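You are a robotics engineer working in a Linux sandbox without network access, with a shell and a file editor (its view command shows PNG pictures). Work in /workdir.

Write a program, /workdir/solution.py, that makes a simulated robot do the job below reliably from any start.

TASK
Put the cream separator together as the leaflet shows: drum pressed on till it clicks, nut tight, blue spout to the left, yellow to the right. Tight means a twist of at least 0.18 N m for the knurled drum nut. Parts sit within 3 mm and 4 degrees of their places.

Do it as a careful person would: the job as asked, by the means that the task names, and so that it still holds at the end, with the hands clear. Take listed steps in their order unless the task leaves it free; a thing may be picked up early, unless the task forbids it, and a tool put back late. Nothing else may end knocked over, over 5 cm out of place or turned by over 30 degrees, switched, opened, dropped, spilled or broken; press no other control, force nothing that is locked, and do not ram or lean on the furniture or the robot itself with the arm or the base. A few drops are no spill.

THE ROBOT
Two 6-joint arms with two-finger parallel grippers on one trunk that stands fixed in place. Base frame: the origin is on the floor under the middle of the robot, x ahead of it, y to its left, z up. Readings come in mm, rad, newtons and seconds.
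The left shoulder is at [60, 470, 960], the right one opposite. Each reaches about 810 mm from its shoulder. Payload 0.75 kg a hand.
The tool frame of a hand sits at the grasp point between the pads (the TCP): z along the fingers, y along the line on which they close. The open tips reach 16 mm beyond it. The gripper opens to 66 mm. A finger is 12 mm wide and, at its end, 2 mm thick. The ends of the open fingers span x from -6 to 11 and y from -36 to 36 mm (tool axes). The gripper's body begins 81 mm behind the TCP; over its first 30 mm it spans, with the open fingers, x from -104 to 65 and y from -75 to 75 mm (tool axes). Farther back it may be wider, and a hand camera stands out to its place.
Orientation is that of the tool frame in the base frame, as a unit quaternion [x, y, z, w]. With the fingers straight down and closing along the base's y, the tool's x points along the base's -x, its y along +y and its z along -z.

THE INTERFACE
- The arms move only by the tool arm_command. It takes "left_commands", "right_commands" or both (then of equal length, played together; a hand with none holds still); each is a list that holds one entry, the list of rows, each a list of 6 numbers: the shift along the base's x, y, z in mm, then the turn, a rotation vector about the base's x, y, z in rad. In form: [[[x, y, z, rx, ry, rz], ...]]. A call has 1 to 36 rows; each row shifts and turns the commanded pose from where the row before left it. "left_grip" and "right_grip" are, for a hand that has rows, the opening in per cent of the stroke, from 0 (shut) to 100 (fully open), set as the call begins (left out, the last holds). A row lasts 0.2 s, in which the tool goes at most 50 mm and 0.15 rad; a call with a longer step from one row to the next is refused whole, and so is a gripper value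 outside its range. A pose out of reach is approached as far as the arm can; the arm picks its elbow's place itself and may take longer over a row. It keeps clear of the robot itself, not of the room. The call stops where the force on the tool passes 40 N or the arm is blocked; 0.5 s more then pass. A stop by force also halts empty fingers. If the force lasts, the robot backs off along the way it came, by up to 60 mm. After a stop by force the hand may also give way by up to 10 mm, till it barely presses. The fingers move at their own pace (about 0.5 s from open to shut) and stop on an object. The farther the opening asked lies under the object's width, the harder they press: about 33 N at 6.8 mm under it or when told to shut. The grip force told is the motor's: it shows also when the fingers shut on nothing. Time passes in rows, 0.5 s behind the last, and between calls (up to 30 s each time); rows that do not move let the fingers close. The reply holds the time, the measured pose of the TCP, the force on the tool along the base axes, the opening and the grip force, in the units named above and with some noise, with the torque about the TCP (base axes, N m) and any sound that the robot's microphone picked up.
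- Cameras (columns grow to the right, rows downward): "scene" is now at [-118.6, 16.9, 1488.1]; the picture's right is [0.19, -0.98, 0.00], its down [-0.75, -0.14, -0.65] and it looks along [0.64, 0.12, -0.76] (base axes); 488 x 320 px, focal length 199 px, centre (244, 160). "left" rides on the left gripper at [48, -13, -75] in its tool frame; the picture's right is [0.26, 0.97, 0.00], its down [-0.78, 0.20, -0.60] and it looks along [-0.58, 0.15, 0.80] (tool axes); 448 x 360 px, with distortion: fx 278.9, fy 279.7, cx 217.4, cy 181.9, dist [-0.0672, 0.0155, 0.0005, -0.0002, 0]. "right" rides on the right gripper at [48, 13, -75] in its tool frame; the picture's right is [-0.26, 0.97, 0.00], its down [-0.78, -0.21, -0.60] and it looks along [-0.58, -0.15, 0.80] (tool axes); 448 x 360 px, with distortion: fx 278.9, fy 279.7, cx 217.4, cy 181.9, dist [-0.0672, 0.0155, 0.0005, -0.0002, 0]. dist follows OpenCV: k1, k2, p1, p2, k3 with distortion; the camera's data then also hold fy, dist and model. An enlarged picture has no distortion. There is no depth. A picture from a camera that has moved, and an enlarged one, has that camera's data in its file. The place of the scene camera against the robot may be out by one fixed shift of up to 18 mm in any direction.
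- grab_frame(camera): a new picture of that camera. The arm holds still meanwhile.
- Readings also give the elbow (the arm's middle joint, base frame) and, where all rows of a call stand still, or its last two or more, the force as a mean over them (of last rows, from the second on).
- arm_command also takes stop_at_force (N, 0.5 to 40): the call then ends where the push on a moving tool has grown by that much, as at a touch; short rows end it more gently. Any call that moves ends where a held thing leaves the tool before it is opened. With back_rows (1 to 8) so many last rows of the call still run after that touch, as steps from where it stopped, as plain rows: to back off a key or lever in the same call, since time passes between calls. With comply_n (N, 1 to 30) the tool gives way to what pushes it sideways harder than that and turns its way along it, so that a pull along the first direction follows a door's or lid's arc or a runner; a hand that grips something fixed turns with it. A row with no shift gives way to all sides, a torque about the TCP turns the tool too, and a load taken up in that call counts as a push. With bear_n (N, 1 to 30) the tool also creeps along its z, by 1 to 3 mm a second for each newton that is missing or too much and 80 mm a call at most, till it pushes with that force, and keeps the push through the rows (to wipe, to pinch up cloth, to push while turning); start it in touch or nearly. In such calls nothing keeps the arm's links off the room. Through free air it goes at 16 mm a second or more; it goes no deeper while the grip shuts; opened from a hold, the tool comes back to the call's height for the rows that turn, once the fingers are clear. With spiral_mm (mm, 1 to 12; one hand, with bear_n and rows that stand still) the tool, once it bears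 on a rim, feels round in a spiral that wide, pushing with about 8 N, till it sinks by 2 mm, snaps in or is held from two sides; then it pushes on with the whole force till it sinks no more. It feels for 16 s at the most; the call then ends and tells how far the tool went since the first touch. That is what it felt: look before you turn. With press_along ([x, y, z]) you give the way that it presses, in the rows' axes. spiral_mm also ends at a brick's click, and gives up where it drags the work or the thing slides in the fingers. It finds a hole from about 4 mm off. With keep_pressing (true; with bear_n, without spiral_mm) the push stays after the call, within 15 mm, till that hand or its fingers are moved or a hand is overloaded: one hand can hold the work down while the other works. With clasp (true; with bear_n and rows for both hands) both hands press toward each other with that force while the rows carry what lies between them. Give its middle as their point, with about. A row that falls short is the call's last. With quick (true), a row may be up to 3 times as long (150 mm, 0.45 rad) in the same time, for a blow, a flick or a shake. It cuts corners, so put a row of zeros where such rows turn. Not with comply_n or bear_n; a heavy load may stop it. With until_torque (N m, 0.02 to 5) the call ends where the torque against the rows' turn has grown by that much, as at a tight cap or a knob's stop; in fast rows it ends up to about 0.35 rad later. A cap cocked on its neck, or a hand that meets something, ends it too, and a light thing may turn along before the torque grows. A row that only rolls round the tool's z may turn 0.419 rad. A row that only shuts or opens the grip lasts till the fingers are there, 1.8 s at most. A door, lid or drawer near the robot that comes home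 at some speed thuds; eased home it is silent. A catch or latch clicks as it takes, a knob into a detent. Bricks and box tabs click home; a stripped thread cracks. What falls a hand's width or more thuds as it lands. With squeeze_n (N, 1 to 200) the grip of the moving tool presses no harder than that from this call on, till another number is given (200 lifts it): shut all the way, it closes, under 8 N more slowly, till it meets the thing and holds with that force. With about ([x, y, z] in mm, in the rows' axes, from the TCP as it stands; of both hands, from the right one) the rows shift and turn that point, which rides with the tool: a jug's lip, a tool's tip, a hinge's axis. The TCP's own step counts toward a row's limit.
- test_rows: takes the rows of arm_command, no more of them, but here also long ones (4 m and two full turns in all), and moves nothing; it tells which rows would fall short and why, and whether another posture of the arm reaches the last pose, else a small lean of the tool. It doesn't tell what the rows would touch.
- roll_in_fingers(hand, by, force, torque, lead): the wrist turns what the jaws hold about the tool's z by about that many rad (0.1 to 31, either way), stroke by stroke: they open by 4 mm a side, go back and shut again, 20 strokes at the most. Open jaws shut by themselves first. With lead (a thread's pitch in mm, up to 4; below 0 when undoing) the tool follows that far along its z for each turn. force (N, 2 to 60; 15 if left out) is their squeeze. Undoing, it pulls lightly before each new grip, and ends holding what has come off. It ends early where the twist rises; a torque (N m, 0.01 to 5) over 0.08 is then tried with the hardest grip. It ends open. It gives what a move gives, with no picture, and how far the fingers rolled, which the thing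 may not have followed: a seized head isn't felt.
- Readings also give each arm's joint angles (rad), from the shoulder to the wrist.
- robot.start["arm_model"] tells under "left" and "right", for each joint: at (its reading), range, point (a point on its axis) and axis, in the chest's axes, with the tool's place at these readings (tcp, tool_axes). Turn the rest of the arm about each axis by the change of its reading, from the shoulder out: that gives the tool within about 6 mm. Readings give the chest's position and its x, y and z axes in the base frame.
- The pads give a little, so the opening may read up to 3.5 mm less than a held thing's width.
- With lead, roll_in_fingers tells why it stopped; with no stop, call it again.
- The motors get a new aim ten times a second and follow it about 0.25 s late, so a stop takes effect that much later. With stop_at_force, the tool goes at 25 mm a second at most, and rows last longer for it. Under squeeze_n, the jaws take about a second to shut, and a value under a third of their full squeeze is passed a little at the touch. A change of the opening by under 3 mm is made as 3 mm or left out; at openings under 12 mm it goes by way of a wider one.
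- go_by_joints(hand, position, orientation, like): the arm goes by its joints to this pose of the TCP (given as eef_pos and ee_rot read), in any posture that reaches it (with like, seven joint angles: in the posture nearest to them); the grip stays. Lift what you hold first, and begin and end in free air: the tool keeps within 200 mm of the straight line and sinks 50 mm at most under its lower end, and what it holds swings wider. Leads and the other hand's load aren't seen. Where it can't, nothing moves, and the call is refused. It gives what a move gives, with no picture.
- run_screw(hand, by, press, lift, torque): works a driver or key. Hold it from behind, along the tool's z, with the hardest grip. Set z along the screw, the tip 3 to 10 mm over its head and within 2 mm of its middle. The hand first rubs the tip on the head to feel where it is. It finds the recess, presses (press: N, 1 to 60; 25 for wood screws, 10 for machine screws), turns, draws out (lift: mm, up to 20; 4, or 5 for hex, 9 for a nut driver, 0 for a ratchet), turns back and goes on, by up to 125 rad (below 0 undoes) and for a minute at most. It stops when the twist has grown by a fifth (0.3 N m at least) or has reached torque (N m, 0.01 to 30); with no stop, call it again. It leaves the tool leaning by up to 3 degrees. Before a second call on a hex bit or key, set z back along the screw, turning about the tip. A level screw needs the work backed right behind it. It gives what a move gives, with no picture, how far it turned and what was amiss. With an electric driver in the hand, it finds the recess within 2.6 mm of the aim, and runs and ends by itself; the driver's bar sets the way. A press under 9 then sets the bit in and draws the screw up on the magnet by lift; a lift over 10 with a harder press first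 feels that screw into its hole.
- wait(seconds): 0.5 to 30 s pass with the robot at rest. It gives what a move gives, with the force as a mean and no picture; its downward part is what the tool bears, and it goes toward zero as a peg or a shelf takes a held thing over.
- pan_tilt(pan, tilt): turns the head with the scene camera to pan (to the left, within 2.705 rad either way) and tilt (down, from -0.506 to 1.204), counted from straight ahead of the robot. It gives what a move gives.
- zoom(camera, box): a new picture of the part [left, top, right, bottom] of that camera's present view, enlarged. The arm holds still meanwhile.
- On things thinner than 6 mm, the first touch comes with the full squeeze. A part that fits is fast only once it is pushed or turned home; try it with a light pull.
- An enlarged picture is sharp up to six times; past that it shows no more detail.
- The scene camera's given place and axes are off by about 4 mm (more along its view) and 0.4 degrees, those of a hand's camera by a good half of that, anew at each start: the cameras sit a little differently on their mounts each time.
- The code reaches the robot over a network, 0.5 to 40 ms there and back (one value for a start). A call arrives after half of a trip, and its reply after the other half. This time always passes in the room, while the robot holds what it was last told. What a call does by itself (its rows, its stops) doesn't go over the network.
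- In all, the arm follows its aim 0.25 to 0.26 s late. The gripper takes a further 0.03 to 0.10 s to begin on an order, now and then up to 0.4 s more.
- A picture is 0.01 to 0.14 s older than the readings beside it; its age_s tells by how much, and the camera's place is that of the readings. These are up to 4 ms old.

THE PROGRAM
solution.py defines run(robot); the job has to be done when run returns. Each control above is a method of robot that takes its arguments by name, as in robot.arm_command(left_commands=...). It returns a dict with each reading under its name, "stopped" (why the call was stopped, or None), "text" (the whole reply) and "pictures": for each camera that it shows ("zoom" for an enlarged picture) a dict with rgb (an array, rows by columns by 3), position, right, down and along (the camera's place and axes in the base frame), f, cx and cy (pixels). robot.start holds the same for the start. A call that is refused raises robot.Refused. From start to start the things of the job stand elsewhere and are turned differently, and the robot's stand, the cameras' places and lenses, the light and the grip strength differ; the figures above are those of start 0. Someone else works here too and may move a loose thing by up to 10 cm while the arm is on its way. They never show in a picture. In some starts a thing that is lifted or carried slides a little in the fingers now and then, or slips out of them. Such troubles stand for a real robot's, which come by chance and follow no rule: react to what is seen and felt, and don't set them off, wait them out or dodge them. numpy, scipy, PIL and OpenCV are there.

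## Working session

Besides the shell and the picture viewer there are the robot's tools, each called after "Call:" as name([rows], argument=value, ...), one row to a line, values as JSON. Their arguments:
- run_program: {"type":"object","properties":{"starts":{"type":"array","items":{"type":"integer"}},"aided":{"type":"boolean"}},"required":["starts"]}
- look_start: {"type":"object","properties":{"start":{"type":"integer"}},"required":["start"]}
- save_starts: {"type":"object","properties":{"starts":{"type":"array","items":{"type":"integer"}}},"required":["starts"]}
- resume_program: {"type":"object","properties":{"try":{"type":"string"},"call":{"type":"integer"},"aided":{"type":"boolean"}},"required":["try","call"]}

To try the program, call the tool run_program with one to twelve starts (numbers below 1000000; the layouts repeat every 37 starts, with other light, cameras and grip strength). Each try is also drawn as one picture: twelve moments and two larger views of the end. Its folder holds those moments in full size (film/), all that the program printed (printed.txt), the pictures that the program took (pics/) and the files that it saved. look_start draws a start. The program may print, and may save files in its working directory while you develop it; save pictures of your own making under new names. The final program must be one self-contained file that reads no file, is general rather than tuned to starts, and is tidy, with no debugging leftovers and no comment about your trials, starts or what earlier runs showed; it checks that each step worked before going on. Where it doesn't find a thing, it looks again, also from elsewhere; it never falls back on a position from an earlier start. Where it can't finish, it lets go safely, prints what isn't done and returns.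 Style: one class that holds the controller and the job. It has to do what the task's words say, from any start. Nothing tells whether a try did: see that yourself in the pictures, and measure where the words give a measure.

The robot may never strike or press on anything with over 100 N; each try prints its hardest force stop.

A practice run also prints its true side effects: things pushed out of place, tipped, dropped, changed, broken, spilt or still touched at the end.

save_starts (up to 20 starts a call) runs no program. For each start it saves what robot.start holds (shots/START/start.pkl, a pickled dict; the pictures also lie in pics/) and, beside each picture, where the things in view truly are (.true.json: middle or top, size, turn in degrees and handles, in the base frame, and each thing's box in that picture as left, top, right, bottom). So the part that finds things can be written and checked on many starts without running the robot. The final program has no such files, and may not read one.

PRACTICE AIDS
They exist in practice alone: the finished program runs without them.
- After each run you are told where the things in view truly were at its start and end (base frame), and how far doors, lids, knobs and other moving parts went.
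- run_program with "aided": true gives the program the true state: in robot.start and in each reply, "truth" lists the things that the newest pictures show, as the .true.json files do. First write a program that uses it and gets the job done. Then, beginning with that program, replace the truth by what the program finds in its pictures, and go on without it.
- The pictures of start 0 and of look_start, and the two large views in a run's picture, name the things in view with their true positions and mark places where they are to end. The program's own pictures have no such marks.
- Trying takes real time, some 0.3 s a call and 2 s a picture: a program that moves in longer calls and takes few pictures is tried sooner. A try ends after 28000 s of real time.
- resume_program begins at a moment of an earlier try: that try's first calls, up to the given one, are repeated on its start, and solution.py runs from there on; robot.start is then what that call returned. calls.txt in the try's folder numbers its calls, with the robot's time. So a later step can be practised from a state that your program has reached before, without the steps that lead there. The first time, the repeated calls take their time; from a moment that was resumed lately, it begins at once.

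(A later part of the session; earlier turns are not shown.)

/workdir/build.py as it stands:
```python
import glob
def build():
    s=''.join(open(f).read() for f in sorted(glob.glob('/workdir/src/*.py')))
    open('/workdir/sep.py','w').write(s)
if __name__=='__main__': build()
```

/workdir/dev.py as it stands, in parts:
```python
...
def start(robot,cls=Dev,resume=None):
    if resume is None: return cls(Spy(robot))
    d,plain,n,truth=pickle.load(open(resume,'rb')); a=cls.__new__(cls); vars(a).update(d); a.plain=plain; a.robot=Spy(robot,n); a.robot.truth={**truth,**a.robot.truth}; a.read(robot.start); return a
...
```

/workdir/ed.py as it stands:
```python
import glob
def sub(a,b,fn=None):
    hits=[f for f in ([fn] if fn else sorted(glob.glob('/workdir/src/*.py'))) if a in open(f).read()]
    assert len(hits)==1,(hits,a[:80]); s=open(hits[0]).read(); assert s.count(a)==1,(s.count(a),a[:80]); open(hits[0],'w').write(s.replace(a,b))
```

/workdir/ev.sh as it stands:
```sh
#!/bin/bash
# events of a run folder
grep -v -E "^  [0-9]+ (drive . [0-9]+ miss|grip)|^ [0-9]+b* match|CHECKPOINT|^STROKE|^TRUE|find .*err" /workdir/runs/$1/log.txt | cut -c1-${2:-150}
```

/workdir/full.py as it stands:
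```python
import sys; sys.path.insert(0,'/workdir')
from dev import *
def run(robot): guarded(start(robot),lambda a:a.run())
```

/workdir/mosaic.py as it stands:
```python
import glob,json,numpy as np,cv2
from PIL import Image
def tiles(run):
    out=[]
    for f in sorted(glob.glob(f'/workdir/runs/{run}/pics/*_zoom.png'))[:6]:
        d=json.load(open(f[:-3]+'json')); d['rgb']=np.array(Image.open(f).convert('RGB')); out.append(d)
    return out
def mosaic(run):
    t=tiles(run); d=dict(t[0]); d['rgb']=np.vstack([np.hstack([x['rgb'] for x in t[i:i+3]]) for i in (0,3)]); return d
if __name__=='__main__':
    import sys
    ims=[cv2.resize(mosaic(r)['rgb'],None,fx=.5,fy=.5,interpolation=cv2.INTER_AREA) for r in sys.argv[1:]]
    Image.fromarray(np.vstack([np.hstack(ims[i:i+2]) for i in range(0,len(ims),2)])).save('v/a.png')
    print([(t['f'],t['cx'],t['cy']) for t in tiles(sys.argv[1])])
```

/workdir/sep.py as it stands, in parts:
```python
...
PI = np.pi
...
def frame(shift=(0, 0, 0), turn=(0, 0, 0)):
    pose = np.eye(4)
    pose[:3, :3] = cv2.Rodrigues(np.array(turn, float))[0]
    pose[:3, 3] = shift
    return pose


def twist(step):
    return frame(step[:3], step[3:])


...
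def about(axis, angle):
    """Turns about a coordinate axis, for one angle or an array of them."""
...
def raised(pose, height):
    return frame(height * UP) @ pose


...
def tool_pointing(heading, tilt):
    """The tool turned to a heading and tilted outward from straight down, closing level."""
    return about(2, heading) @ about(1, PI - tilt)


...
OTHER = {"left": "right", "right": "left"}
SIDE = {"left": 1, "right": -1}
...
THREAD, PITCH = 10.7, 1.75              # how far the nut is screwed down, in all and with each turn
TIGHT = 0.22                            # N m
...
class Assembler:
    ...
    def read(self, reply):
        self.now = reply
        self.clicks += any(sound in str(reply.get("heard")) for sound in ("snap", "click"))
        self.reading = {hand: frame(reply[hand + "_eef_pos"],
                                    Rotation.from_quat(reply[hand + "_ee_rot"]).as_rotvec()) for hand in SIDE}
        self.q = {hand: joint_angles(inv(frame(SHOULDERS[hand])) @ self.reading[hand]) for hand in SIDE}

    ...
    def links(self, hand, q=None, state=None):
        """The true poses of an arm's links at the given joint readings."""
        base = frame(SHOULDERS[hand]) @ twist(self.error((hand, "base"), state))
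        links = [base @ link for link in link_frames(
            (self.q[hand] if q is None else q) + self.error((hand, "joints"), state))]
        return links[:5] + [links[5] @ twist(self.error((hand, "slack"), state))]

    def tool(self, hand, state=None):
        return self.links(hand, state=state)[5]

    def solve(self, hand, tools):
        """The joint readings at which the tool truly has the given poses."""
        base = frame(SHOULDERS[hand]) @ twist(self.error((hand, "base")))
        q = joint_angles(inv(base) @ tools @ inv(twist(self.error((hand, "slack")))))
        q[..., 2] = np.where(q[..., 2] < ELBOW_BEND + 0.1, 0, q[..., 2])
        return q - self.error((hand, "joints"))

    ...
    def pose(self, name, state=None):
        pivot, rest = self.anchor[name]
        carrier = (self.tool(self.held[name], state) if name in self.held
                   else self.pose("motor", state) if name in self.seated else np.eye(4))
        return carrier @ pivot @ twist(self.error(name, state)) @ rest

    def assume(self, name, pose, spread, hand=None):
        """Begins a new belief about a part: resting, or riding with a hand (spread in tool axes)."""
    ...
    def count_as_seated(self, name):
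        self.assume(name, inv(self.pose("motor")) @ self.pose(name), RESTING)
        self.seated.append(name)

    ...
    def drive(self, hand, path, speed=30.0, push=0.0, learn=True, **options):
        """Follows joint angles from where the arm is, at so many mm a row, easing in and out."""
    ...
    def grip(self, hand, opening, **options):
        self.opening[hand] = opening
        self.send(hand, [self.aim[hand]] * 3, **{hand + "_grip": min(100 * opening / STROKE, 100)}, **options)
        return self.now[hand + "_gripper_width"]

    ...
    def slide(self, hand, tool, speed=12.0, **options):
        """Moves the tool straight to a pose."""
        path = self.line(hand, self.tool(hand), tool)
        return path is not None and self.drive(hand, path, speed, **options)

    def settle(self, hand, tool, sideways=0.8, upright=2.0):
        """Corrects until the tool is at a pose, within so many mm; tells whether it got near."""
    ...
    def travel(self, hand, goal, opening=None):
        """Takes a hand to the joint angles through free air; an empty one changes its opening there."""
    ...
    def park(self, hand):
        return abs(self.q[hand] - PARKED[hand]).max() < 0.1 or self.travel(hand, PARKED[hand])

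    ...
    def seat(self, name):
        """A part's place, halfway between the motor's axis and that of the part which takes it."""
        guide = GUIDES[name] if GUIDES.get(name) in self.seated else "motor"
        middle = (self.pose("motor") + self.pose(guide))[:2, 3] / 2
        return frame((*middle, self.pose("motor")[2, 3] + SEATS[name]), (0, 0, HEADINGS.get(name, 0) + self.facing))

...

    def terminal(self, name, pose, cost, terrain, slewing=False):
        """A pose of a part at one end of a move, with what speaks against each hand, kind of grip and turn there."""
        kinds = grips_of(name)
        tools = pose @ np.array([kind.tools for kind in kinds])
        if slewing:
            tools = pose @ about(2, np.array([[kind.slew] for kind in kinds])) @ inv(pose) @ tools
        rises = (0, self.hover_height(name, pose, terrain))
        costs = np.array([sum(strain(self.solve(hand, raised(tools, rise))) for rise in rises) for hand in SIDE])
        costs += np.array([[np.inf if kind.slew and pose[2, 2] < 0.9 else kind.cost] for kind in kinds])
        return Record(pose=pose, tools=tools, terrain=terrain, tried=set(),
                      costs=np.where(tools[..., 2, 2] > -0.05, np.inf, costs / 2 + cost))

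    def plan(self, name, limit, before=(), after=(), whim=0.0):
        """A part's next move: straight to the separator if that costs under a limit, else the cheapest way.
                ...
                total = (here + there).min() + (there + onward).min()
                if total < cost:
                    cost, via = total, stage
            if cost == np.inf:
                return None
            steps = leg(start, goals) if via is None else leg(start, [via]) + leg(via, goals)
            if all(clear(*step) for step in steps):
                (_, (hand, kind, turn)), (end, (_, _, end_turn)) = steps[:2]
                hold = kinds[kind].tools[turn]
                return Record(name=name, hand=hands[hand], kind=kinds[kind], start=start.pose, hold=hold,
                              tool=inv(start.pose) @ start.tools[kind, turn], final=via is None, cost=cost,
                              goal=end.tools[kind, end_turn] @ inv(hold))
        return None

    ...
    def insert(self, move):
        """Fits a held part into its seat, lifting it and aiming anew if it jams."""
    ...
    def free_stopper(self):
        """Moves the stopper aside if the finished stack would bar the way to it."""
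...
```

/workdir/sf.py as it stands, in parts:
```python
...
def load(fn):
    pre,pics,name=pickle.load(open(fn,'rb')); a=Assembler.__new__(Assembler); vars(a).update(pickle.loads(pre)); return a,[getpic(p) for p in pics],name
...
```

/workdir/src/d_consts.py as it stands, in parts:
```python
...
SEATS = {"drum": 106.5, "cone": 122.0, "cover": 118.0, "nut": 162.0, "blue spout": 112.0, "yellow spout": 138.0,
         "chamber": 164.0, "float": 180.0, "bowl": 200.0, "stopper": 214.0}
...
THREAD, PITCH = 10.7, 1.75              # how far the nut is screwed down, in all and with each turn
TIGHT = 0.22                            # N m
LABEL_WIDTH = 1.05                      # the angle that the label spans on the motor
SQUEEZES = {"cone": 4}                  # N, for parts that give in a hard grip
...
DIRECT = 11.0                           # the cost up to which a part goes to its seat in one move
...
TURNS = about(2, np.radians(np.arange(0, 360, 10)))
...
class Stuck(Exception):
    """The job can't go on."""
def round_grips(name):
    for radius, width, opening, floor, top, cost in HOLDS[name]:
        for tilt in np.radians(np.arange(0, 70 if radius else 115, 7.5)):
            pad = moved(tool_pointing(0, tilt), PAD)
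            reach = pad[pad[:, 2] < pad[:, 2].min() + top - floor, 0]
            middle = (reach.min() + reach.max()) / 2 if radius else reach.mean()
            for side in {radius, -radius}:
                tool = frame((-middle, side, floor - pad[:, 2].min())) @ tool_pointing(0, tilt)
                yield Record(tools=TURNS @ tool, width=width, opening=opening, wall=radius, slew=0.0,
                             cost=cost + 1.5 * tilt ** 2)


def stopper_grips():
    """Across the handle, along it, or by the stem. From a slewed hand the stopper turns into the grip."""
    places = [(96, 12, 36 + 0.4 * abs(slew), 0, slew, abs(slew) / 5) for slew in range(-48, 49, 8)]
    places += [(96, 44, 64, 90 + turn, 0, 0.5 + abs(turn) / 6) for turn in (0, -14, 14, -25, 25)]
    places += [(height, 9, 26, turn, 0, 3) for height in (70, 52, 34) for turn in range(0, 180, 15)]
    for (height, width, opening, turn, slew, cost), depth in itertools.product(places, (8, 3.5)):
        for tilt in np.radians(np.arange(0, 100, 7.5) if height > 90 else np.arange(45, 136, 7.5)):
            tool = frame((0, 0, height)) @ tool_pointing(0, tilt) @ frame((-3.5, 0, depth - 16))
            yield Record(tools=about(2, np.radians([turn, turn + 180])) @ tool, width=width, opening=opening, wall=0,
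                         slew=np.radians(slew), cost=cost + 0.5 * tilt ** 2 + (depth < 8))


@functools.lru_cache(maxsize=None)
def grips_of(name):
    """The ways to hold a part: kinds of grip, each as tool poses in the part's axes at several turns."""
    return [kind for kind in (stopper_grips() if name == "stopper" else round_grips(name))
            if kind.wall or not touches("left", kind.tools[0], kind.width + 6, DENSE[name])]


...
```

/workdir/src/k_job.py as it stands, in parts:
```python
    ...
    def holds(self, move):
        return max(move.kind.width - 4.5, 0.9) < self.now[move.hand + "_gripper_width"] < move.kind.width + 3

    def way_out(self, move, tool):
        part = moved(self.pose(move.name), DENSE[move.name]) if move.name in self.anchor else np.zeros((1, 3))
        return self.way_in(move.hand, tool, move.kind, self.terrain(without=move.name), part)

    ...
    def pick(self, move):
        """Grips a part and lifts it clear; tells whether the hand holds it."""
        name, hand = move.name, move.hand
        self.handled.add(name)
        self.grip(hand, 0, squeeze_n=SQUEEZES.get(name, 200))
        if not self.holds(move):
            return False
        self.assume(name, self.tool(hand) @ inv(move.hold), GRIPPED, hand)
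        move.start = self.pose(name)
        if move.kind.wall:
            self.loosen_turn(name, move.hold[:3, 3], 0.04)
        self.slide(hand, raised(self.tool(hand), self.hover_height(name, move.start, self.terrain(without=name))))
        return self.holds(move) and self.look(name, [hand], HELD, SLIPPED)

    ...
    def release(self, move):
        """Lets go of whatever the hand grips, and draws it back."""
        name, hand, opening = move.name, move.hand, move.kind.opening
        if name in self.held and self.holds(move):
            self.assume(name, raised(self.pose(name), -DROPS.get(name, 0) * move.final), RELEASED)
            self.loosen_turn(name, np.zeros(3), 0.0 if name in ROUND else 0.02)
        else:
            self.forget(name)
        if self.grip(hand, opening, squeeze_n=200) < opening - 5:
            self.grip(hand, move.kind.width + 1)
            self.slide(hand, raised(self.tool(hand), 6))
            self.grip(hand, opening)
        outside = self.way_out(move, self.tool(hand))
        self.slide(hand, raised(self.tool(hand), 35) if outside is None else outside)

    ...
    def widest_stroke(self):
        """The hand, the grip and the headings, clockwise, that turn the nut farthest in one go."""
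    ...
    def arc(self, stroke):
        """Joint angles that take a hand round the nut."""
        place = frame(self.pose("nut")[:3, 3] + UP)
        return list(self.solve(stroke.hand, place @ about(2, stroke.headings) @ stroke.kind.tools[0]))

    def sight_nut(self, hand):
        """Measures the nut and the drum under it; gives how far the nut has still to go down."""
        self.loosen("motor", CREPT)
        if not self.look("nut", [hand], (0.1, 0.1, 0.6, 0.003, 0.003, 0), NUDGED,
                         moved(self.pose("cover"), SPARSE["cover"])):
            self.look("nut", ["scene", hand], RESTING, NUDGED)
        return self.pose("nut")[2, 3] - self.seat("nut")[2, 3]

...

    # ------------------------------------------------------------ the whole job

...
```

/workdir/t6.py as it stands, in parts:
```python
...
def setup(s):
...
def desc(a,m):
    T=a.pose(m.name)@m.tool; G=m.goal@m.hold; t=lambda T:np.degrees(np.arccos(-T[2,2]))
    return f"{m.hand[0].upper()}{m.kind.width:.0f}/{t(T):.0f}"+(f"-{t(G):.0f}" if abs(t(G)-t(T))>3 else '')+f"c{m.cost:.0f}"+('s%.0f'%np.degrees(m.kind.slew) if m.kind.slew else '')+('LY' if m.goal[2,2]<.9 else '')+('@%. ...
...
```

```bash
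cd /workdir; cat > /tmp/e1.py <<'EOF'
from ed import sub
sub('''    def sight_nut(self, hand):
        """Measures the nut and the drum under it; gives how far the nut has still to go down."""''','''    def go_round(self, stroke, index):
        """Takes the open hand round the nut to one of the stroke's headings."""
        arc = self.arc(stroke)
        here = np.argmin(norm(arc - self.q[stroke.hand], axis=1))
        self.drive(stroke.hand, arc[np.linspace(here, index, abs(index - here) + 1).round().astype(int)])

    def sight_nut(self, hand):
        """Measures the nut and the drum under it."""''')
sub('''        return list(self.solve(stroke.hand, place @ about(2, stroke.headings) @ stroke.kind.tools[0]))''','''        return self.solve(stroke.hand, place @ about(2, stroke.headings) @ stroke.kind.tools[0])''')
s=open('src/k_job.py').read()
a=s.index('        return self.pose("nut")[2, 3] - self.seat("nut")[2, 3]'); b=s.index('    # ------------------------------------------------------------ the whole job')
s=s[:a]+'''
    def turn_nut(self, stroke, first, last, squeeze):
        """Grips the nut and turns it from one heading to another; tells whether it resisted with the full twist."""
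        hand, resisted = stroke.hand, False
        self.go_round(stroke, first)
        self.sight_nut(hand)
        path = self.arc(stroke)[first:last + 1]
        self.settle(hand, self.links(hand, path[0])[5], 1.2, 1.8)
        self.grip(hand, 0, squeeze_n=squeeze)
        if self.holds(stroke):
            self.drive(hand, path[1:], push=2, learn=False, until_torque=TIGHT)
            resisted = "torque" in str(self.now["stopped"])
        self.grip(hand, stroke.kind.opening)
        return resisted

    def tighten(self):
        """Runs the nut down in long strokes with a light grip, and twists it tight in short ones with a firm grip."""
        stroke = self.widest_stroke()
        if stroke is None:
            raise Stuck("no hand can turn the nut")
        hand, middle, last = stroke.hand, len(stroke.headings) // 2, len(stroke.headings) - 1
        self.park(OTHER[hand])
        outside = self.way_out(stroke, self.links(hand, self.arc(stroke)[middle])[5])
        if outside is None or not self.travel(hand, self.solve(hand, outside), stroke.kind.opening):
            raise Stuck("no hand can get at the nut")
        self.sight_nut(hand)
        self.slide(hand, self.links(hand, self.arc(stroke)[middle])[5])
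        descent, low_strokes = PITCH * np.ptp(stroke.headings) / (2 * PI), 0
        for _ in range(int(2.5 * THREAD / descent)):
            self.turn_nut(stroke, 0, last, LIGHT_GRIP)
            if self.pose("nut")[2, 3] - self.seat("nut")[2, 3] < 1.4 + descent:
                low_strokes += 1
                if all(self.turn_nut(stroke, middle - 2, middle + 2, FIRM_GRIP) for _ in range(2)):
                    break
                if low_strokes * descent > 4.5:
                    print("The nut is down and was twisted with the hardest grip, but the twist could not be felt.")
                    break
        self.go_round(stroke, middle)
        outside = self.way_out(stroke, self.tool(hand))
        self.slide(hand, raised(self.tool(hand), 35) if outside is None else outside)
        if not low_strokes:
            raise Stuck("the nut did not go down its thread")

'''+s[b:]
open('src/k_job.py','w').write(s)
sub('''TIGHT = 0.22                            # N m
''','''TIGHT = 0.24                            # N m
LIGHT_GRIP, FIRM_GRIP = 8, 200          # limits for the squeeze, N
''')
sub('SQUEEZES.get(name, 200)','SQUEEZES.get(name, FIRM_GRIP)')
sub('self.grip(hand, opening, squeeze_n=200)','self.grip(hand, opening, squeeze_n=FIRM_GRIP)')
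EOF
PYTHONPATH=. python /tmp/e1.py; python build.py; cat t8.py t6b.py; sed -n 1,169p src/b_shapes.py
```

```text
from t6 import *
n='stopper'
for s in map(int,sys.argv[1:]):
    a=setup(s); P=a.pose(n); c=moved(P,np.array([0,0,96.])); D=moved(P,DENSE[n])
    print(s,'at',c.round(),'rel',(c-a.pose('motor')[:3,3]).round()[:2],'yaw',np.degrees(untwist(P)[5]).round(),'d',[int(norm(c[:2]-SHOULDERS[h][:2])) for h in SIDE],'bowl',(a.pose('bowl')[:2,3]-c[:2]).round())
    T=a.terrain(without=n)
    for h in SIDE:
        hd=np.degrees(np.arctan2(*(c[:2]-SHOULDERS[h][:2])[::-1])); print(h,'heading',hd.round(),'handle rel',((np.degrees(untwist(P)[5])-hd+90)%180-90).round())
        for height,depth in((96,8),(96,3.5),(75,3.5),(60,8)):
          for tilt in np.arange(37.5,91,7.5):
            row=''
            for sw in np.arange(-40,41,5):
                tool=frame((*c[:2],P[2,3]+height))@tool_pointing(np.radians(hd+sw),np.radians(tilt))@frame((-3.5,0,depth-16))
                st=max(strain(a.solve(h,tool)),strain(a.solve(h,raised(tool,15))))
                if st==np.inf: row+='.'; continue
                ch='t'
                for op,cc in((26,'a'),(30,'b'),(38,'c'),(50,'d'),(64,'e')):
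                    if a.way_in(h,tool,Record(opening=op),T,np.zeros((1,3))) is not None: ch=cc.upper() if a.way_in(h,tool,Record(opening=op),T,D) is not None else (cc if ch.islower() else ch)
                row+=ch
            if row.strip('.t'): print('  ',height,depth,tilt,row)
from t6 import *
class A(Assembler):
    def take_stock(a): pass
    def transfer(a,m): a.out+=' ['+desc(a,m)+str((m.goal-a.pose('motor'))[:2,3].round())+']'; a.assume(m.name,m.goal,[0]*6)
for s in map(int,sys.argv[1:]):
    a=setup(s); a.__class__=A; t0=time.time(); a.out=f'{s}: '
    for n in SEATS:
        if n in('drum','blue spout'): a.free_stopper()
        a.out+=' '+n[:3]+':'; lim=DIRECT
        for k in range(3):
            m=a.plan(n,lim)
            if m is None: a.out+='NONE'; break
            a.out+=desc(a,m)+('' if m.final else '>')
            if m.final: break
            a.assume(n,m.goal,[0]*6); lim=m.cost+5
        a.assume(n,a.seat(n),[0]*6); a.count_as_seated(n)
    print(a.out,'%.0fs'%(time.time()-t0),flush=True)
# ---------------------------------------------------------------- shapes

def thinned(points, step):
    """About one point for each cube of the given size, in shuffled order."""
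    kept = np.unique(np.round(points / step).astype(int), axis=0, return_index=True)[1]
    return points[np.random.default_rng(0).permutation(kept)]


def lathe(profile, place=np.eye(4)):
    """A body of revolution from (radius, height, whether the crease there shows as an edge)."""
    profile = np.array(profile, float)
    corners, rings = profile[:, :2], []
    for a, b in zip(corners, corners[1:]):
        for r, z in np.linspace(a, b, int(norm(b - a) / 1.5) + 2):
            angles = np.linspace(0, 2 * PI, int(r * 4.2) + 2)
            rings.append(np.c_[r * np.cos(angles), r * np.sin(angles), np.full(len(angles), z)])
    middle = (corners[:, 1].min() + corners[:, 1].max()) / 2
    return Record(profile=corners, creases=np.flatnonzero(profile[:, 2]), planes=None, place=place,
                  skin=moved(place, np.vstack(rings)), centre=middle * UP,
                  size=norm(corners - (0, middle), axis=1).max())


def block(*sections, step=1.5, rounding=0.0):
    """The convex body around rectangles, each (z, x from, x to, y from, y to)."""
    corners = np.array([(x, y, s[0]) for s in sections for x in s[1:3] for y in s[3:5]], float)
    hull, skin = ConvexHull(corners), []
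    for triangle in corners[hull.simplices]:
        n = int(norm(triangle - triangle[[1, 2, 0]], axis=1).max() / step) + 1
        i, j = np.triu_indices(n + 1)
        skin.append(np.c_[i, j - i, n - j] / n @ triangle)
    centre = corners.mean(0)
    return Record(corners=corners, planes=np.unique(hull.equations.round(5), axis=0), place=np.eye(4),
                  skin=np.vstack([thinned(np.vstack(skin), step), corners]), centre=centre,
                  size=norm(corners - centre, axis=1).max(), rounding=rounding)


def box(x, y, z, step=1.5, rounding=0.0):
    return block((z[0], *x, *y), (z[1], *x, *y), step=step, rounding=rounding)


def tube(length):
    return lathe([(0, 0, 0), (9.3, 0, 0), (9.3, length, 1), (0, length, 0)],
                 frame((0, -60.5, 18), (PI / 2 + 6.7 / length, 0, 0)))


def tray(hole, length):
    """A spout: a ring-shaped tray with a tube."""
    return [lathe([(hole, 6.5, 0), (54.5, 0, 0), (54.5, 6.3, 0), (60, 6.3, 1), (60, 32.1, 1), (57.1, 32.1, 1),
                   (57.1, 9.5, 0), (hole + 3.3, 9.5, 0), (hole + 3.3, 22.2, 1), (hole, 22.2, 1), (hole, 6.5, 1)]),
            tube(length)]


TABLE, BOARD_THICKNESS = 750.0, 8.0
BOARD_HALF = np.array([165.0, 400.0])
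SHAPES = {
    "board": [box((-165, 165), (-400, 400), (-0.1, 0), 10)],
    "leaflet": [box((0, 2), (-211, 211), (0, 300), 3)],
    "holder": [lathe([(6.6, 0, 0), (18.5, 0, 1), (18.5, 20, 1), (6.6, 20, 1), (6.6, 0, 0)])],
    "motor": [lathe([(0, 0, 0), (72.6, 0, 0), (76.2, 8, 1), (76, 20.7, 0), (68.7, 70.8, 0), (65, 95, 0),
                     (60, 100.2, 1), (60, 118.1, 1), (57.3, 118.1, 1), (57.3, 100.2, 0), (11.6, 100.2, 0),
                     (11.6, 106.5, 1), (5, 106.5, 0), (5, 123, 0), (3.8, 124.5, 1), (0, 124.5, 0)])],
    "drum": [lathe([(0, 0, 0), (28.8, 0, 1), (28.8, 12, 1), (25, 12, 0), (11.2, 34, 1), (7, 34, 0),
                    (7, 56, 1), (5.1, 56, 0), (5.1, 69, 1), (0, 69, 0)])],
    "cone": [lathe([(24, 0, 0), (25.9, 0, 1), (13.8, 20, 0), (10.7, 20, 0), (10.7, 34, 1), (7.5, 34, 1),
                    (7.5, 18, 0), (24, 0, 0)])],
    "cover": [lathe([(27, 0, 0), (29.1, 0, 1), (29.1, 7.6, 1), (17.6, 28.2, 1), (17.6, 43, 0), (16.6, 44.1, 1),
                     (7.5, 44.1, 1), (7.5, 28, 0), (27, 0, 0)])],
    "nut": [lathe([(6.3, 0, 0), (14.4, 0, 1), (14.4, 10.9, 0), (13.7, 12, 1), (6.3, 12, 1), (6.3, 0, 0)])],
    "blue spout": tray(31.7, 79.5),
    "yellow spout": tray(21.8, 64.8),
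    "chamber": [lathe([(0, 0, 0), (54.5, 0, 0), (54.5, 6.5, 0), (60.1, 6.5, 1), (60.1, 42.3, 1), (57.2, 42.3, 1),
                       (57.2, 12, 0), (26.3, 12, 0), (26.3, 24, 1), (23.5, 24, 1), (23.5, 16, 0), (0, 16, 0)])],
    "float": [lathe([(0, 0, 0), (19.6, 0, 0), (21.6, 2, 1), (21.6, 16, 1), (19.6, 18.1, 1), (3.9, 18.1, 0),
                     (3.9, 22, 0), (3, 23.1, 1), (0, 23.1, 0)])],
    "bowl": [lathe([(0, 0, 0), (54.7, 0, 1), (54.7, 6.5, 0), (57.1, 6.5, 0), (91.8, 42.1, 1), (91.8, 84, 1),
                    (88.1, 84, 1), (88.1, 42.8, 1), (57, 10.2, 1), (11.8, 10.2, 0), (11.8, 26.3, 1), (7.8, 26.3, 1),
                    (7.8, 14, 0), (0, 14, 0)])],
    "stopper": [lathe([(0, 0, 0), (5.7, 0, 1), (5.7, 20, 0), (10, 20, 1), (10, 23, 1), (4.7, 23, 0),
                       (4.7, 87, 0), (0, 87, 0)]), box((-22, 22), (-5.8, 5.8), (87, 104.2), rounding=2.5)],
}

SKINS = {name: np.vstack([body.skin for body in bodies]) for name, bodies in SHAPES.items()}
SPARSE = {name: thinned(skin, 5) for name, skin in SKINS.items()}
DENSE = {name: thinned(skin, 2.5) for name, skin in SKINS.items()}
ROUND = [name for name, bodies in SHAPES.items() if len(bodies) == 1 and bodies[0].planes is None]

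# The hand in tool axes. A finger's pad lies at y = 0.
FINGER = block((16, -1, 8, 0, 2), (0, -6, 11, 0, 8), (-20, -15, 16, 0, 17), (-50, -35, 26, 0, 27),
               (-78, -30, 32, 0, 29), step=4)
PAD = block((16, -1, 8, 0, 0.1), (0, -6, 11, 0, 0.1), (-5, -8, 12, 0, 0.1), step=1).skin
PALM = [block((-100, -20, 15, -76, 76), (-76, -20, 15, -76, 76), step=6),
        box((-38, 33), (-35, 35), (-100, -76), 6), box((-40, 18), (-28, 28), (-140, -100), 6),
        box((-112, -40), (-25, 25), (-140, -93), 6), box((-35, 35), (-35, 35), (-215, -140), 8)]
CAMERA_CASE = {"left": box((33, 65), (-24, -3), (-93, -73), 5), "right": box((33, 65), (3, 24), (-93, -73), 5)}
CAMERA_MOUNT = {"left": ((48, -13, -75), (-0.58, 0.15, 0.8)), "right": ((48, 13, -75), (-0.58, -0.15, 0.8))}
ARM_LINK = box((-40, 320), (-40, 40), (-40, 40), 12)


def touches(hand, tool, opening, points):
    """Whether a hand comes too close to any of the points."""
    local = moved(inv(tool), points)
    beside = np.c_[local[:, 0], abs(local[:, 1]) - opening / 2, local[:, 2]]
    tests = [(FINGER, beside, 2.0)] + [(body, local, 5.0) for body in PALM + [CAMERA_CASE[hand]]]
    return any((body.planes[:, :3] @ spots.T + body.planes[:, 3:]).max(0).min() < margin
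               for body, spots, margin in tests)


def outline(body, eye, step):
    """Points on a body's creases and silhouette seen from eye, with tangents and surface normals."""
    if body.planes is not None:
        parts = [np.zeros((0, 9))]
        for a, b in itertools.combinations(body.corners, 2):
            outward = np.sign((a + b) / 2 - body.centre) * (a == b)
            if np.count_nonzero(outward) == 2 and np.count_nonzero(outward * (eye - a) > 0) == 1:
                n = int(np.clip(norm(b - a) / step, 1, 120))
                across = unit(np.cross(b - a, eye - a))
                inset = body.rounding * (outward - across * np.sign(across @ outward))
                points = a - inset + np.outer((np.arange(n) + 0.5) / n, b - a)
                normal = unit(outward) + inset / 0.4
                parts.append(np.c_[points, np.tile(np.r_[unit(b - a), normal], (n, 1))])
        return np.split(np.vstack(parts), 3, axis=1)
    corners = body.profile
    along = unit(np.diff(corners, axis=0))
    outward = along[:, ::-1] * (1, -1)
    at_corner = unit(np.r_[outward[:1], outward] + np.r_[outward, outward[-1:]])
    bearing, rows = np.arctan2(eye[1], eye[0]), [np.zeros((0, 8))]
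    for i in body.creases:
        n = int(np.clip(2 * PI * corners[i, 0] / step, 8, 100))
        rows.append(np.c_[bearing + (np.arange(n) + 0.5) * 2 * PI / n,
                          np.tile([*corners[i], 0, 0, *at_corner[i], 1], (n, 1))])
    for a, b, direction, normal in zip(corners, corners[1:], along, outward):
        if b[1] - a[1] > 2:
            grazing = (a[0] + direction[0] / direction[1] * (eye[2] - a[1])) / (norm(eye[:2]) + 1e-6)
            if abs(grazing) < 0.98:
                n = int(np.clip(norm(b - a) / step, 1, 25))
                places = a + np.outer((np.arange(n) + 0.5) / n, b - a)
                rows += [np.c_[np.full(n, bearing + side * np.arccos(grazing)), places,
                               np.tile([*direction, *normal, 0], (n, 1))] for side in (1, -1)]
    rows = np.vstack(rows)
    c, s = np.cos(rows[:, 0]), np.sin(rows[:, 0])
    points, tangents, normals = (np.c_[rows[:, k] * c, rows[:, k] * s, rows[:, k + 1]] for k in (1, 3, 5))
    return points, tangents + rows[:, 7:] * np.c_[-s, c, 0 * c], normals


def hides(body, points, eye, margin):
    """Which points a body hides from the eye; all in the body's axes."""
    rays = eye - points
    share = np.clip(((body.centre - points) * rays).sum(1) / (rays ** 2).sum(1), 0, 1)
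    near = norm(points + share[:, None] * rays - body.centre, axis=1) < body.size + margin
    if not near.any():
        return near
    p, d = points[near], rays[near]
    if body.planes is not None:
        rate = d @ body.planes[:, :3].T + 1e-9
        t = (margin - p @ body.planes[:, :3].T - body.planes[:, 3]) / rate
        near[near] = np.where(rate < 0, t, 0).max(1).clip(0) < np.where(rate > 0, t, 1).min(1).clip(None, 1)
        return near
    (r0, z0), (dr, dz) = body.profile[:-1].T, np.diff(body.profile, axis=0).T
    dz = np.where(abs(dz) < 1e-3, 1e-3, dz)
    radius, growth = r0 + dr / dz * (p[:, 2:] - z0), dr / dz * d[:, 2:]
    a = (d[:, :2] ** 2).sum(1)[:, None] - growth ** 2 + 1e-12
    b = (p[:, :2] * d[:, :2]).sum(1)[:, None] - radius * growth
    square = b * b - a * ((p[:, :2] ** 2).sum(1)[:, None] - radius ** 2)
    t = (np.multiply.outer((1, -1), np.sqrt(abs(square))) - b) / a
    part = (p[:, 2:] + t * d[:, 2:] - z0) / dz
    near[near] = ((square > 0) & (t > 0) & (t < 1) & (part >= 0) & (part <= 1)).any((0, 2))
    return near
```

```bash
cd /workdir; ls shots/22 shots/22/pics runs/027_start22 | head -60; ./ev.sh 027_start22
```

```text
runs/027_start22:
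calls.txt
ck_blu380.pkl
ck_blu409.pkl
ck_cha500.pkl
ck_con84.pkl
ck_cov126.pkl
ck_dru36.pkl
ck_flo548.pkl
ck_flo589.pkl
ck_flo622.pkl
ck_flo660.pkl
ck_flo698.pkl
ck_flo735.pkl
ck_flo773.pkl
ck_flo814.pkl
ck_flo847.pkl
ck_nut167.pkl
ck_tighten.pkl
ck_yel459.pkl
film
film.png
log.txt
ov
pics
printed.txt
rec.pkl
solution.py

shots/22:
pics
start.pkl

shots/22/pics:
000_left.json
000_left.png
000_left.true.json
000_right.json
000_right.png
000_right.true.json
000_scene.json
000_scene.png
000_scene.true.json
 10 find leaflet 7.1 4s (174.8 -308.8 -7.4 tilt 30.3 -1.0 yaw -1.2) 
PLAN stopper None
PLAN stopper None
PLAN drum left w14 tilt 30->30 final True cost 1.0 0.0s
   !69 arm_command None heard: snap
 69 PRESS True
TRANSFER drum True [0.08 0.17 0.13 0.  ]
PLAN cone left w22 tilt 30->30 final True cost 0.9 0.1s
TRANSFER cone True [0.43 0.34 0.32 0.  ]
PLAN cover left w35 tilt 30->30 final True cost 0.5 0.1s
TRANSFER cover True [0.68 0.53 0.12 0.  ]
PLAN nut left w29 tilt 37->38 final True cost 0.8 0.0s
TRANSFER nut True [0.32 0.02 0.36 0.  ]
   !325 arm_command stopped in row 23 (left hand): the torque grew by the amount asked; the commanded pose is now the measured one stopped in row 23 (
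  325 drive l 25 FAILED miss [0.1 -0.1 -2.1|-0.5 -0.3 3.7] F [ 7 -3  4] w27.1 {'push': 2, 'learn': False, 'until_torque': 0.22}
   !341 arm_command stopped in row 3 (left hand): the torque grew by the amount asked; the commanded pose is now the measured one stopped in row 3 (le
  341 drive l 25 FAILED miss [-5.1 -4.6 0.0|0.0 -0.1 119.7] F [-3  5 -2] w27.4 {'push': 2, 'learn': False, 'until_torque': 0.22}
   !355 arm_command stopped in row 3 (left hand): the torque grew by the amount asked; the commanded pose is now the measured one stopped in row 3 (le
  355 drive l 25 FAILED miss [-6.0 -5.0 -1.6|0.0 -0.2 119.9] F [-3  7 -4] w27.4 {'push': 2, 'learn': False, 'until_torque': 0.22}
   !361 arm_command stopped in row 4 (left hand): the torque grew by the amount asked; the commanded pose is now the measured one stopped in row 4 (le
  361 drive l 6 FAILED miss [1.6 -0.7 -1.5|-0.1 -0.1 20.7] F [-2  6  1] w27.4 {'push': 2, 'learn': False, 'until_torque': 0.22}
HEADING -0.3
PLAN stopper None
PLAN stopper None
PLAN blue spout right w3 tilt 0->0 final False cost 8.7 0.6s
TRANSFER blue spout True 
PLAN blue spout left w3 tilt 22->23 final True cost 0.3 0.1s
TRANSFER blue spout True [0.6  0.39 0.31 0.54]
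PLAN yellow spout right w50 tilt 37->38 final True cost 2.9 0.1s
TRANSFER yellow spout True [0.79 0.14 0.28 0.46]
PLAN chamber left w3 tilt 23->23 final True cost 1.1 0.0s
TRANSFER chamber True [0.9  0.27 0.26 0.  ]
PLAN float left w43 tilt 30->30 final True cost 1.6 0.1s
TRANSFER float True [0.25 4.09 0.12 0.  ]
PLAN float left w43 tilt 30->30 final True cost 0.5 0.0s
TRANSFER float True [0.78 4.08 0.13 0.  ]
PLAN float left w43 tilt 30->30 final True cost 0.5 0.0s
TRANSFER float True [1.9  4.38 0.13 0.  ]
PLAN float left w43 tilt 30->30 final True cost 0.5 0.0s
TRANSFER float True [1.36 4.37 0.05 0.  ]
PLAN float left w43 tilt 30->30 final True cost 0.5 0.1s
TRANSFER float True [0.51 4.31 0.25 0.  ]
PLAN float left w43 tilt 30->30 final True cost 0.5 0.1s
TRANSFER float True [2.19 4.25 0.09 0.  ]
PLAN float left w43 tilt 30->30 final True cost 0.5 0.0s
TRANSFER float True [0.41 4.07 0.06 0.  ]
PLAN float left w43 tilt 30->30 final True cost 0.5 0.0s
TRANSFER float True [1.2  3.93 0.11 0.  ]
PLAN float left w43 tilt 30->30 final True cost 0.5 0.1s
TRANSFER float True [0.14 3.13 0.19 0.  ]
END calls 888 real 1601s sim 1023s cpu 82s {'zoom': (356, 124), 'pan_tilt': (1, 1), 'grab_frame': (55, 26), 'arm_command': (458, 1338), 'wait': (18, 1
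```

```bash
cd /workdir; export OMP_NUM_THREADS=1; cat t6.py | head -40; (python t8.py 22 > /tmp/t8a.txt &) ; python t8.py 34; sleep 5; cat /tmp/t8a.txt
```

```text
from off import *
def setup(s):
    a=fake(s); th=things(s)
    for n in th:
        P=true_pose(n,th[n]); t=th[n]
        if n=='motor': P=frame(P[:3,3])
        if t['tilt']>45: A=about(2,np.radians({1:-54,17:112,25:-94}[s]))@LYING[s==1]; P=frame(t['centre']-moved(A,np.array([0,0,52.])))@A; P=raised(P,a.ground(P[:3,3])-moved(P,SKINS[n])[:,2].min())
        elif t['tilt']: P=frame([*t['centre'][:2],752])
        a.assume(n,P,[0]*6)
        if 'board' not in a.anchor: a.assume('board',true_pose('board',th['board']),[0]*6)
    a.assume('holder',a.pose('motor')@frame((40,145,0)),[0]*6); return a
def desc(a,m):
    T=a.pose(m.name)@m.tool; G=m.goal@m.hold; t=lambda T:np.degrees(np.arccos(-T[2,2]))
    return f"{m.hand[0].upper()}{m.kind.width:.0f}/{t(T):.0f}"+(f"-{t(G):.0f}" if abs(t(G)-t(T))>3 else '')+f"c{m.cost:.0f}"+('s%.0f'%np.degrees(m.kind.slew) if m.kind.slew else '')+('LY' if m.goal[2,2]<.9 else '')+('@%.0f'%m.hold[2,3] if m.kind.width==9 else '')
if __name__=='__main__':
  for s in map(int,sys.argv[1:]):
    a=setup(s); t0=time.time(); out=f'{s}: '
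    for n in SEATS:
        out+=' '+n[:3]+':'
        for k in range(3):
            m=a.plan(n,a.goals(n))
            if m is None: out+='NONE'; break
            out+=desc(a,m)+('' if m.final else '>')
            if m.final: break
            a.assume(n,m.goal,[0]*6)
        a.assume(n,a.seat(n),[0]*6)
    print(out,'%.0fs'%(time.time()-t0),flush=True)
22 at [652.  24. 846.] rel [137.  -1.] yaw 83.0 d [741, 771] bowl [-42. 318.]
left heading -37.0 handle rel -60.0
   96 8 52.5 ....cattttttt....
   96 8 60.0 ...Dctt...tttt...
   96 3.5 45.0 .......att.......
   96 3.5 52.5 ....cattttttt....
   96 3.5 60.0 ...Dcat...tttt...
right heading 40.0 handle rel 43.0Traceback (most recent call last):
  File "/workdir/t8.py", line 1, in <module>
    from t6 import *
  File "/workdir/t6.py", line 1, in <module>
    from off import *
  File "/workdir/off.py", line 8, in <module>
    np.set_printoptions(precision=2,suppress=True,linewidth=220)
    ^^
NameError: name 'np' is not defined
```

View /workdir/runs/027_start22/film.png

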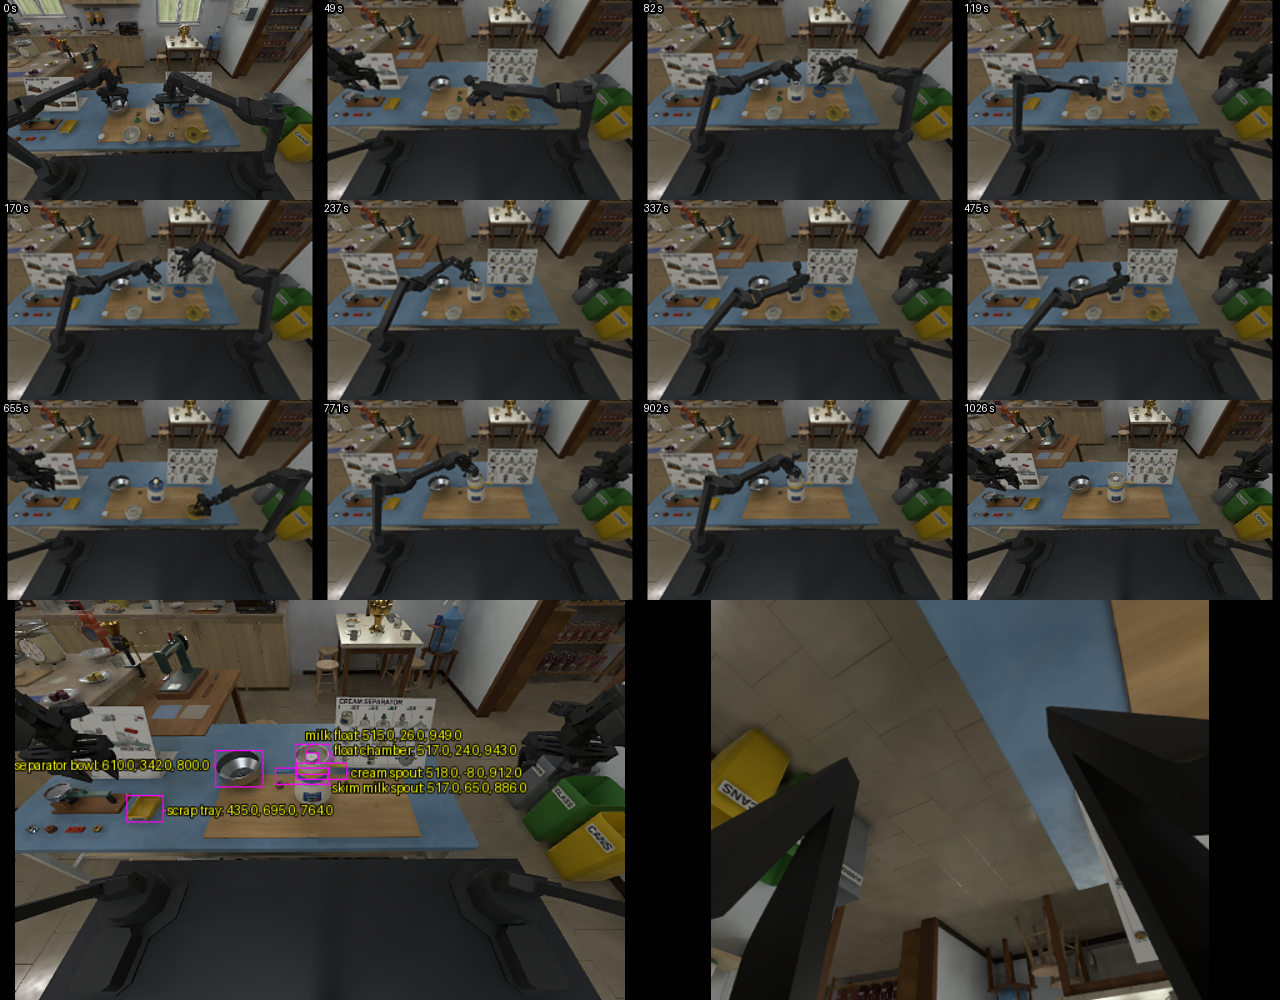

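```bash
cd /workdir; export OMP_NUM_THREADS=1; cat off.py | head -40; python t8.py 34; python - <<'EOF'
import pickle,glob,sys
sys.path.insert(0,'/workdir')
import numpy as np
np.set_printoptions(precision=3,suppress=True,linewidth=200)
import dev
for f in sorted(glob.glob('runs/027*/ck_tighten.pkl')):
    d=pickle.load(open(f,'rb'))[0]
    for h in('left','right'): print(f[5:16],h,d['state'][d['slot'][h,'joints']],d['state'][d['slot'][h,'base']])
EOF
```

```text
"""offline helpers"""
import sys; sys.path.insert(0,'/workdir')
import build; build.build()
from sep import *
import sep,pickle,json,glob,time
from PIL import Image
from mosaic import mosaic
np.set_printoptions(precision=2,suppress=True,linewidth=220)
NAMES={'separator motor':'motor','separator drum':'drum','dividing cone':'cone','drum cover':'cover','knurled drum nut':'nut','skim milk spout':'blue spout','cream spout':'yellow spout','float chamber':'chamber','milk float':'float','separator bowl':'bowl','milk stopper':'stopper','dairy board':'board'}
def things(s): return {NAMES[t['name']]:t for t in json.load(open(f'/workdir/shots/{s%37}/pics/000_scene.true.json'))['things'] if t['name'] in NAMES}
def true_pose(n,t):
    P=frame([*t['centre'][:2],t['foot_top_z'][0]],(0,0,np.radians(t['yaw'])))
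    if n=='board': return frame([*t['centre'][:2],758])
    return P@frame((0,{'blue spout':40.5,'yellow spout':33}.get(n,0),0))
def fake(s,cls=None):
    st=pickle.load(open(f'/workdir/shots/{s%37}/start.pkl','rb')); a=(cls or Assembler)(Record(start=st))
    for h in SIDE: a.q[h]=np.array([.25*SIDE[h],-.55,1.95,0,1.6,0]); a.reading[h]=a.tool(h)
    return a
def overlay(a,pic,names=None,sc=1,col=(255,0,0)):
    im=cv2.resize(pic.rgb,None,fx=sc,fy=sc,interpolation=cv2.INTER_CUBIC)
    for v in a.views([pic],names or list(a.anchor),a.state):
        for p in (a.traced(v,a.state)[0]+.5)*sc-.5: cv2.circle(im,tuple(np.round(p*16).astype(int)),int(10*sc**.5),col,-1,cv2.LINE_AA,4)
    return im
def sheet(ims,fn='/workdir/v/a.png',cols=3):
    h=max(i.shape[0] for i in ims); w=max(i.shape[1] for i in ims); M=np.zeros((h*((len(ims)+cols-1)//cols),w*min(cols,len(ims)),3),np.uint8)
    for k,i in enumerate(ims): M[(k//cols)*h:(k//cols)*h+i.shape[0],(k%cols)*w:(k%cols)*w+i.shape[1]]=i
    Image.fromarray(M).save(fn)
34 at [642. -44. 846.] rel [127.  31.] yaw 153.0 d [776, 721] bowl [-91. 204.]
left heading -41.0 handle rel 14.0
right heading 36.0 handle rel -63.0
   96 3.5 45.0 ...tEEtttttttt...
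   96 3.5 52.5 .ttttttttttttttb.
   96 3.5 60.0 .ttttt.....ttttb.
027_start1/ left [ 0.01  0.01  0.   -0.04  0.04  0.01] [14.73  2.87  1.31 -0.   -0.01  0.  ]
027_start1/ right [ 0.01  0.01  0.   -0.03  0.02 -0.01] [10.25  0.6  -1.61  0.   -0.01  0.  ]
027_start2/ left [ 0.01  0.01 -0.   -0.04 -0.01  0.06] [14.76 -3.08  2.71 -0.01 -0.    0.  ]
027_start2/ right [-0.    0.01 -0.    0.02 -0.02 -0.04] [11.56 -7.46  0.93  0.   -0.   -0.  ]
027_start22 left [-0.01  0.01 -0.    0.02 -0.03  0.05] [15.89  4.56  0.46  0.   -0.01 -0.  ]
027_start22 right [ 0.01  0.    0.   -0.04 -0.01  0.01] [17.28  7.37 -1.18 -0.   -0.    0.  ]
027_start3/ left [ 0.02 -0.   -0.01 -0.06 -0.04  0.  ] [ 4.56 -9.39  5.27 -0.    0.01  0.  ]
027_start3/ right [ 0.   -0.    0.01 -0.   -0.04  0.02] [  9.25 -12.79   0.04   0.     0.     0.  ]
```

```bash
cd /workdir; export OMP_NUM_THREADS=1; cat > /tmp/e2.py <<'EOF'
from ed import sub
s=open('src/d_consts.py').read()
a=s.index('def stopper_grips():'); b=s.index('@functools.lru_cache')
s=s[:a]+'''def stopper_grips():
    """Across the handle, along it, or by the stem. From a slewed hand the stopper turns into the grip."""
    places = [((0, 0, 96), 12, 36 + 0.4 * abs(slew), 0, slew, abs(slew) / 5) for slew in range(-48, 49, 8)]
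    places += [((-14, 0, 96), 12, 26 + 0.2 * abs(slew), 0, slew, 3 + abs(slew) / 5) for slew in range(-48, 49, 6)]
    places += [((0, 0, 96), 44, 64, 90 + turn, 0, 0.5 + abs(turn) / 6) for turn in (0, -14, 14, -25, 25)]
    places += [((0, 0, height), 9, 26, turn, 0, 3) for height in (70, 52, 34) for turn in range(0, 180, 15)]
    for (place, width, opening, turn, slew, cost), depth in itertools.product(places, (8, 3.5)):
        for tilt in np.radians(np.arange(0, 100, 5) if place[2] > 90 else np.arange(45, 136, 7.5)):
            tools, ready = (about(2, np.radians([turn, turn + 180])) @ frame(place) @ tool_pointing(heading, tilt)
                            @ frame((-3.5, 0, depth - 16)) for heading in (0, np.radians(slew)))
            yield Record(tools=tools, ready=ready, width=width, opening=opening, wall=0, slewed=slew != 0,
                         cost=cost + 0.5 * tilt ** 2 + (depth < 8))


'''+s[b:]
open('src/d_consts.py','w').write(s)
sub('''                tool = frame((-middle, side, floor - pad[:, 2].min())) @ tool_pointing(0, tilt)
                yield Record(tools=TURNS @ tool, width=width, opening=opening, wall=radius, slew=0.0,
''','''                tools = TURNS @ frame((-middle, side, floor - pad[:, 2].min())) @ tool_pointing(0, tilt)
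                yield Record(tools=tools, ready=tools, width=width, opening=opening, wall=radius, slewed=False,
''')
sub('''    """The ways to hold a part: kinds of grip, each as tool poses in the part's axes at several turns."""''',
'''    """The kinds of grip on a part: tool poses in its axes at several turns, ready to shut and when shut."""''')
sub('''    def terminal(self, name, pose, cost, terrain, slewing=False):''','''    def terminal(self, name, pose, cost, terrain, picking=False):''')
sub('''        tools = pose @ np.array([kind.tools for kind in kinds])
        if slewing:
            tools = pose @ about(2, np.array([[kind.slew] for kind in kinds])) @ inv(pose) @ tools
''','''        tools = pose @ np.array([kind.ready if picking else kind.tools for kind in kinds])
''')
sub('np.inf if kind.slew and pose[2, 2] < 0.9','np.inf if kind.slewed and pose[2, 2] < 0.9')
sub('''                hold = kinds[kind].tools[turn]
                return Record(name=name, hand=hands[hand], kind=kinds[kind], start=start.pose, hold=hold,
                              tool=inv(start.pose) @ start.tools[kind, turn], final=via is None, cost=cost,
''','''                hold = kinds[kind].tools[turn]
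                return Record(name=name, hand=hands[hand], kind=kinds[kind], start=start.pose, hold=hold,
                              tool=kinds[kind].ready[turn], final=via is None, cost=cost,
''')
EOF
PYTHONPATH=. python /tmp/e2.py; python build.py
sed -i "s/+('s%.0f'%np.degrees(m.kind.slew) if m.kind.slew else '')/+('s%.0f'%np.degrees(untwist(m.tool@inv(m.hold))[5]) if m.kind.slewed else '')+('E' if m.name=='stopper' and m.kind.width==12 and m.kind.opening<36 else '')/" t6.py
sed -i 's/^import build; build.build()$//' off.py
cat > t10.py <<'EOF'
"""stopper plans under random arm errors"""
from t6 import *
class A(Assembler):
    def take_stock(a): pass
    def transfer(a,m): a.out+=' ['+desc(a,m)+str((m.goal-a.pose('motor'))[:2,3].round())+']'; a.assume(m.name,m.goal,[0]*6)
N=int(sys.argv[1])
for s in map(int,sys.argv[2:]):
  for k in range(N):
    a=setup(s); a.__class__=A; t0=time.time(); a.out=f'{s}: '; r=np.random.default_rng(k)
    for h in SIDE: a.state[a.slot[h,'joints']]=r.normal(size=6)*(.012,.012,.012,.04,.04,.04); a.state[a.slot[h,'base']]=r.normal(size=6)*(2,2,2,.004,.004,.004)
    for n in SEATS:
        if n in('drum','blue spout'): a.free_stopper()
        if n=='stopper':
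          a.out+=' '+n[:3]+':'; lim=DIRECT
          for k in range(3):
            m=a.plan(n,lim)
            if m is None: a.out+='NONE'; break
            a.out+=desc(a,m)+('' if m.final else '>')
            if m.final: break
            a.assume(n,m.goal,[0]*6); lim=m.cost+5
        a.assume(n,a.seat(n),[0]*6); a.count_as_seated(n)
    print(a.out,'%.0fs'%(time.time()-t0),flush=True)
EOF
(python t10.py 6 22 > /tmp/a.txt 2>&1 &); python t10.py 6 34; sleep 20; cat /tmp/a.txt
```

```text
34:  [L12/55c20s-18E[-90. 210.]] sto:R12/50c1 5s
34:  [L12/55c20s-18E[-90. 210.]] sto:R12/50c1 5s
34:  [R12/45c22s40[-190.    0.]] sto:R12/50c2 5s
34:  [L12/60c21s-18E[-140. -120.]] sto:R12/50c2 5s
34:  [L12/55c20s-18E[-90. 210.]] sto:R12/50c1 5s
34:  [R12/45c22s40[-190.    0.]] sto:R12/50c2 5s
22:  [L12/60c21s32[-90. 240.]] sto:L12/60c3 6s
22:  [L12/60c21s32[-90. 240.]] sto:L12/60c2 5s
22:  [L12/60c21s32[-90. 240.]] sto:L12/60c2 5s
22:  [R12/60c24s-30E[-140. -180.]] sto:L12/55c3 5s
22:  [L12/60c21s32[-90. 240.]] sto:L12/60c3 4s
22:  [L12/60c21s32[-90. 240.]] sto:L12/60c3 4s
```

```bash
cd /workdir; cp full.py solution.py
```

```text
(no output)
```

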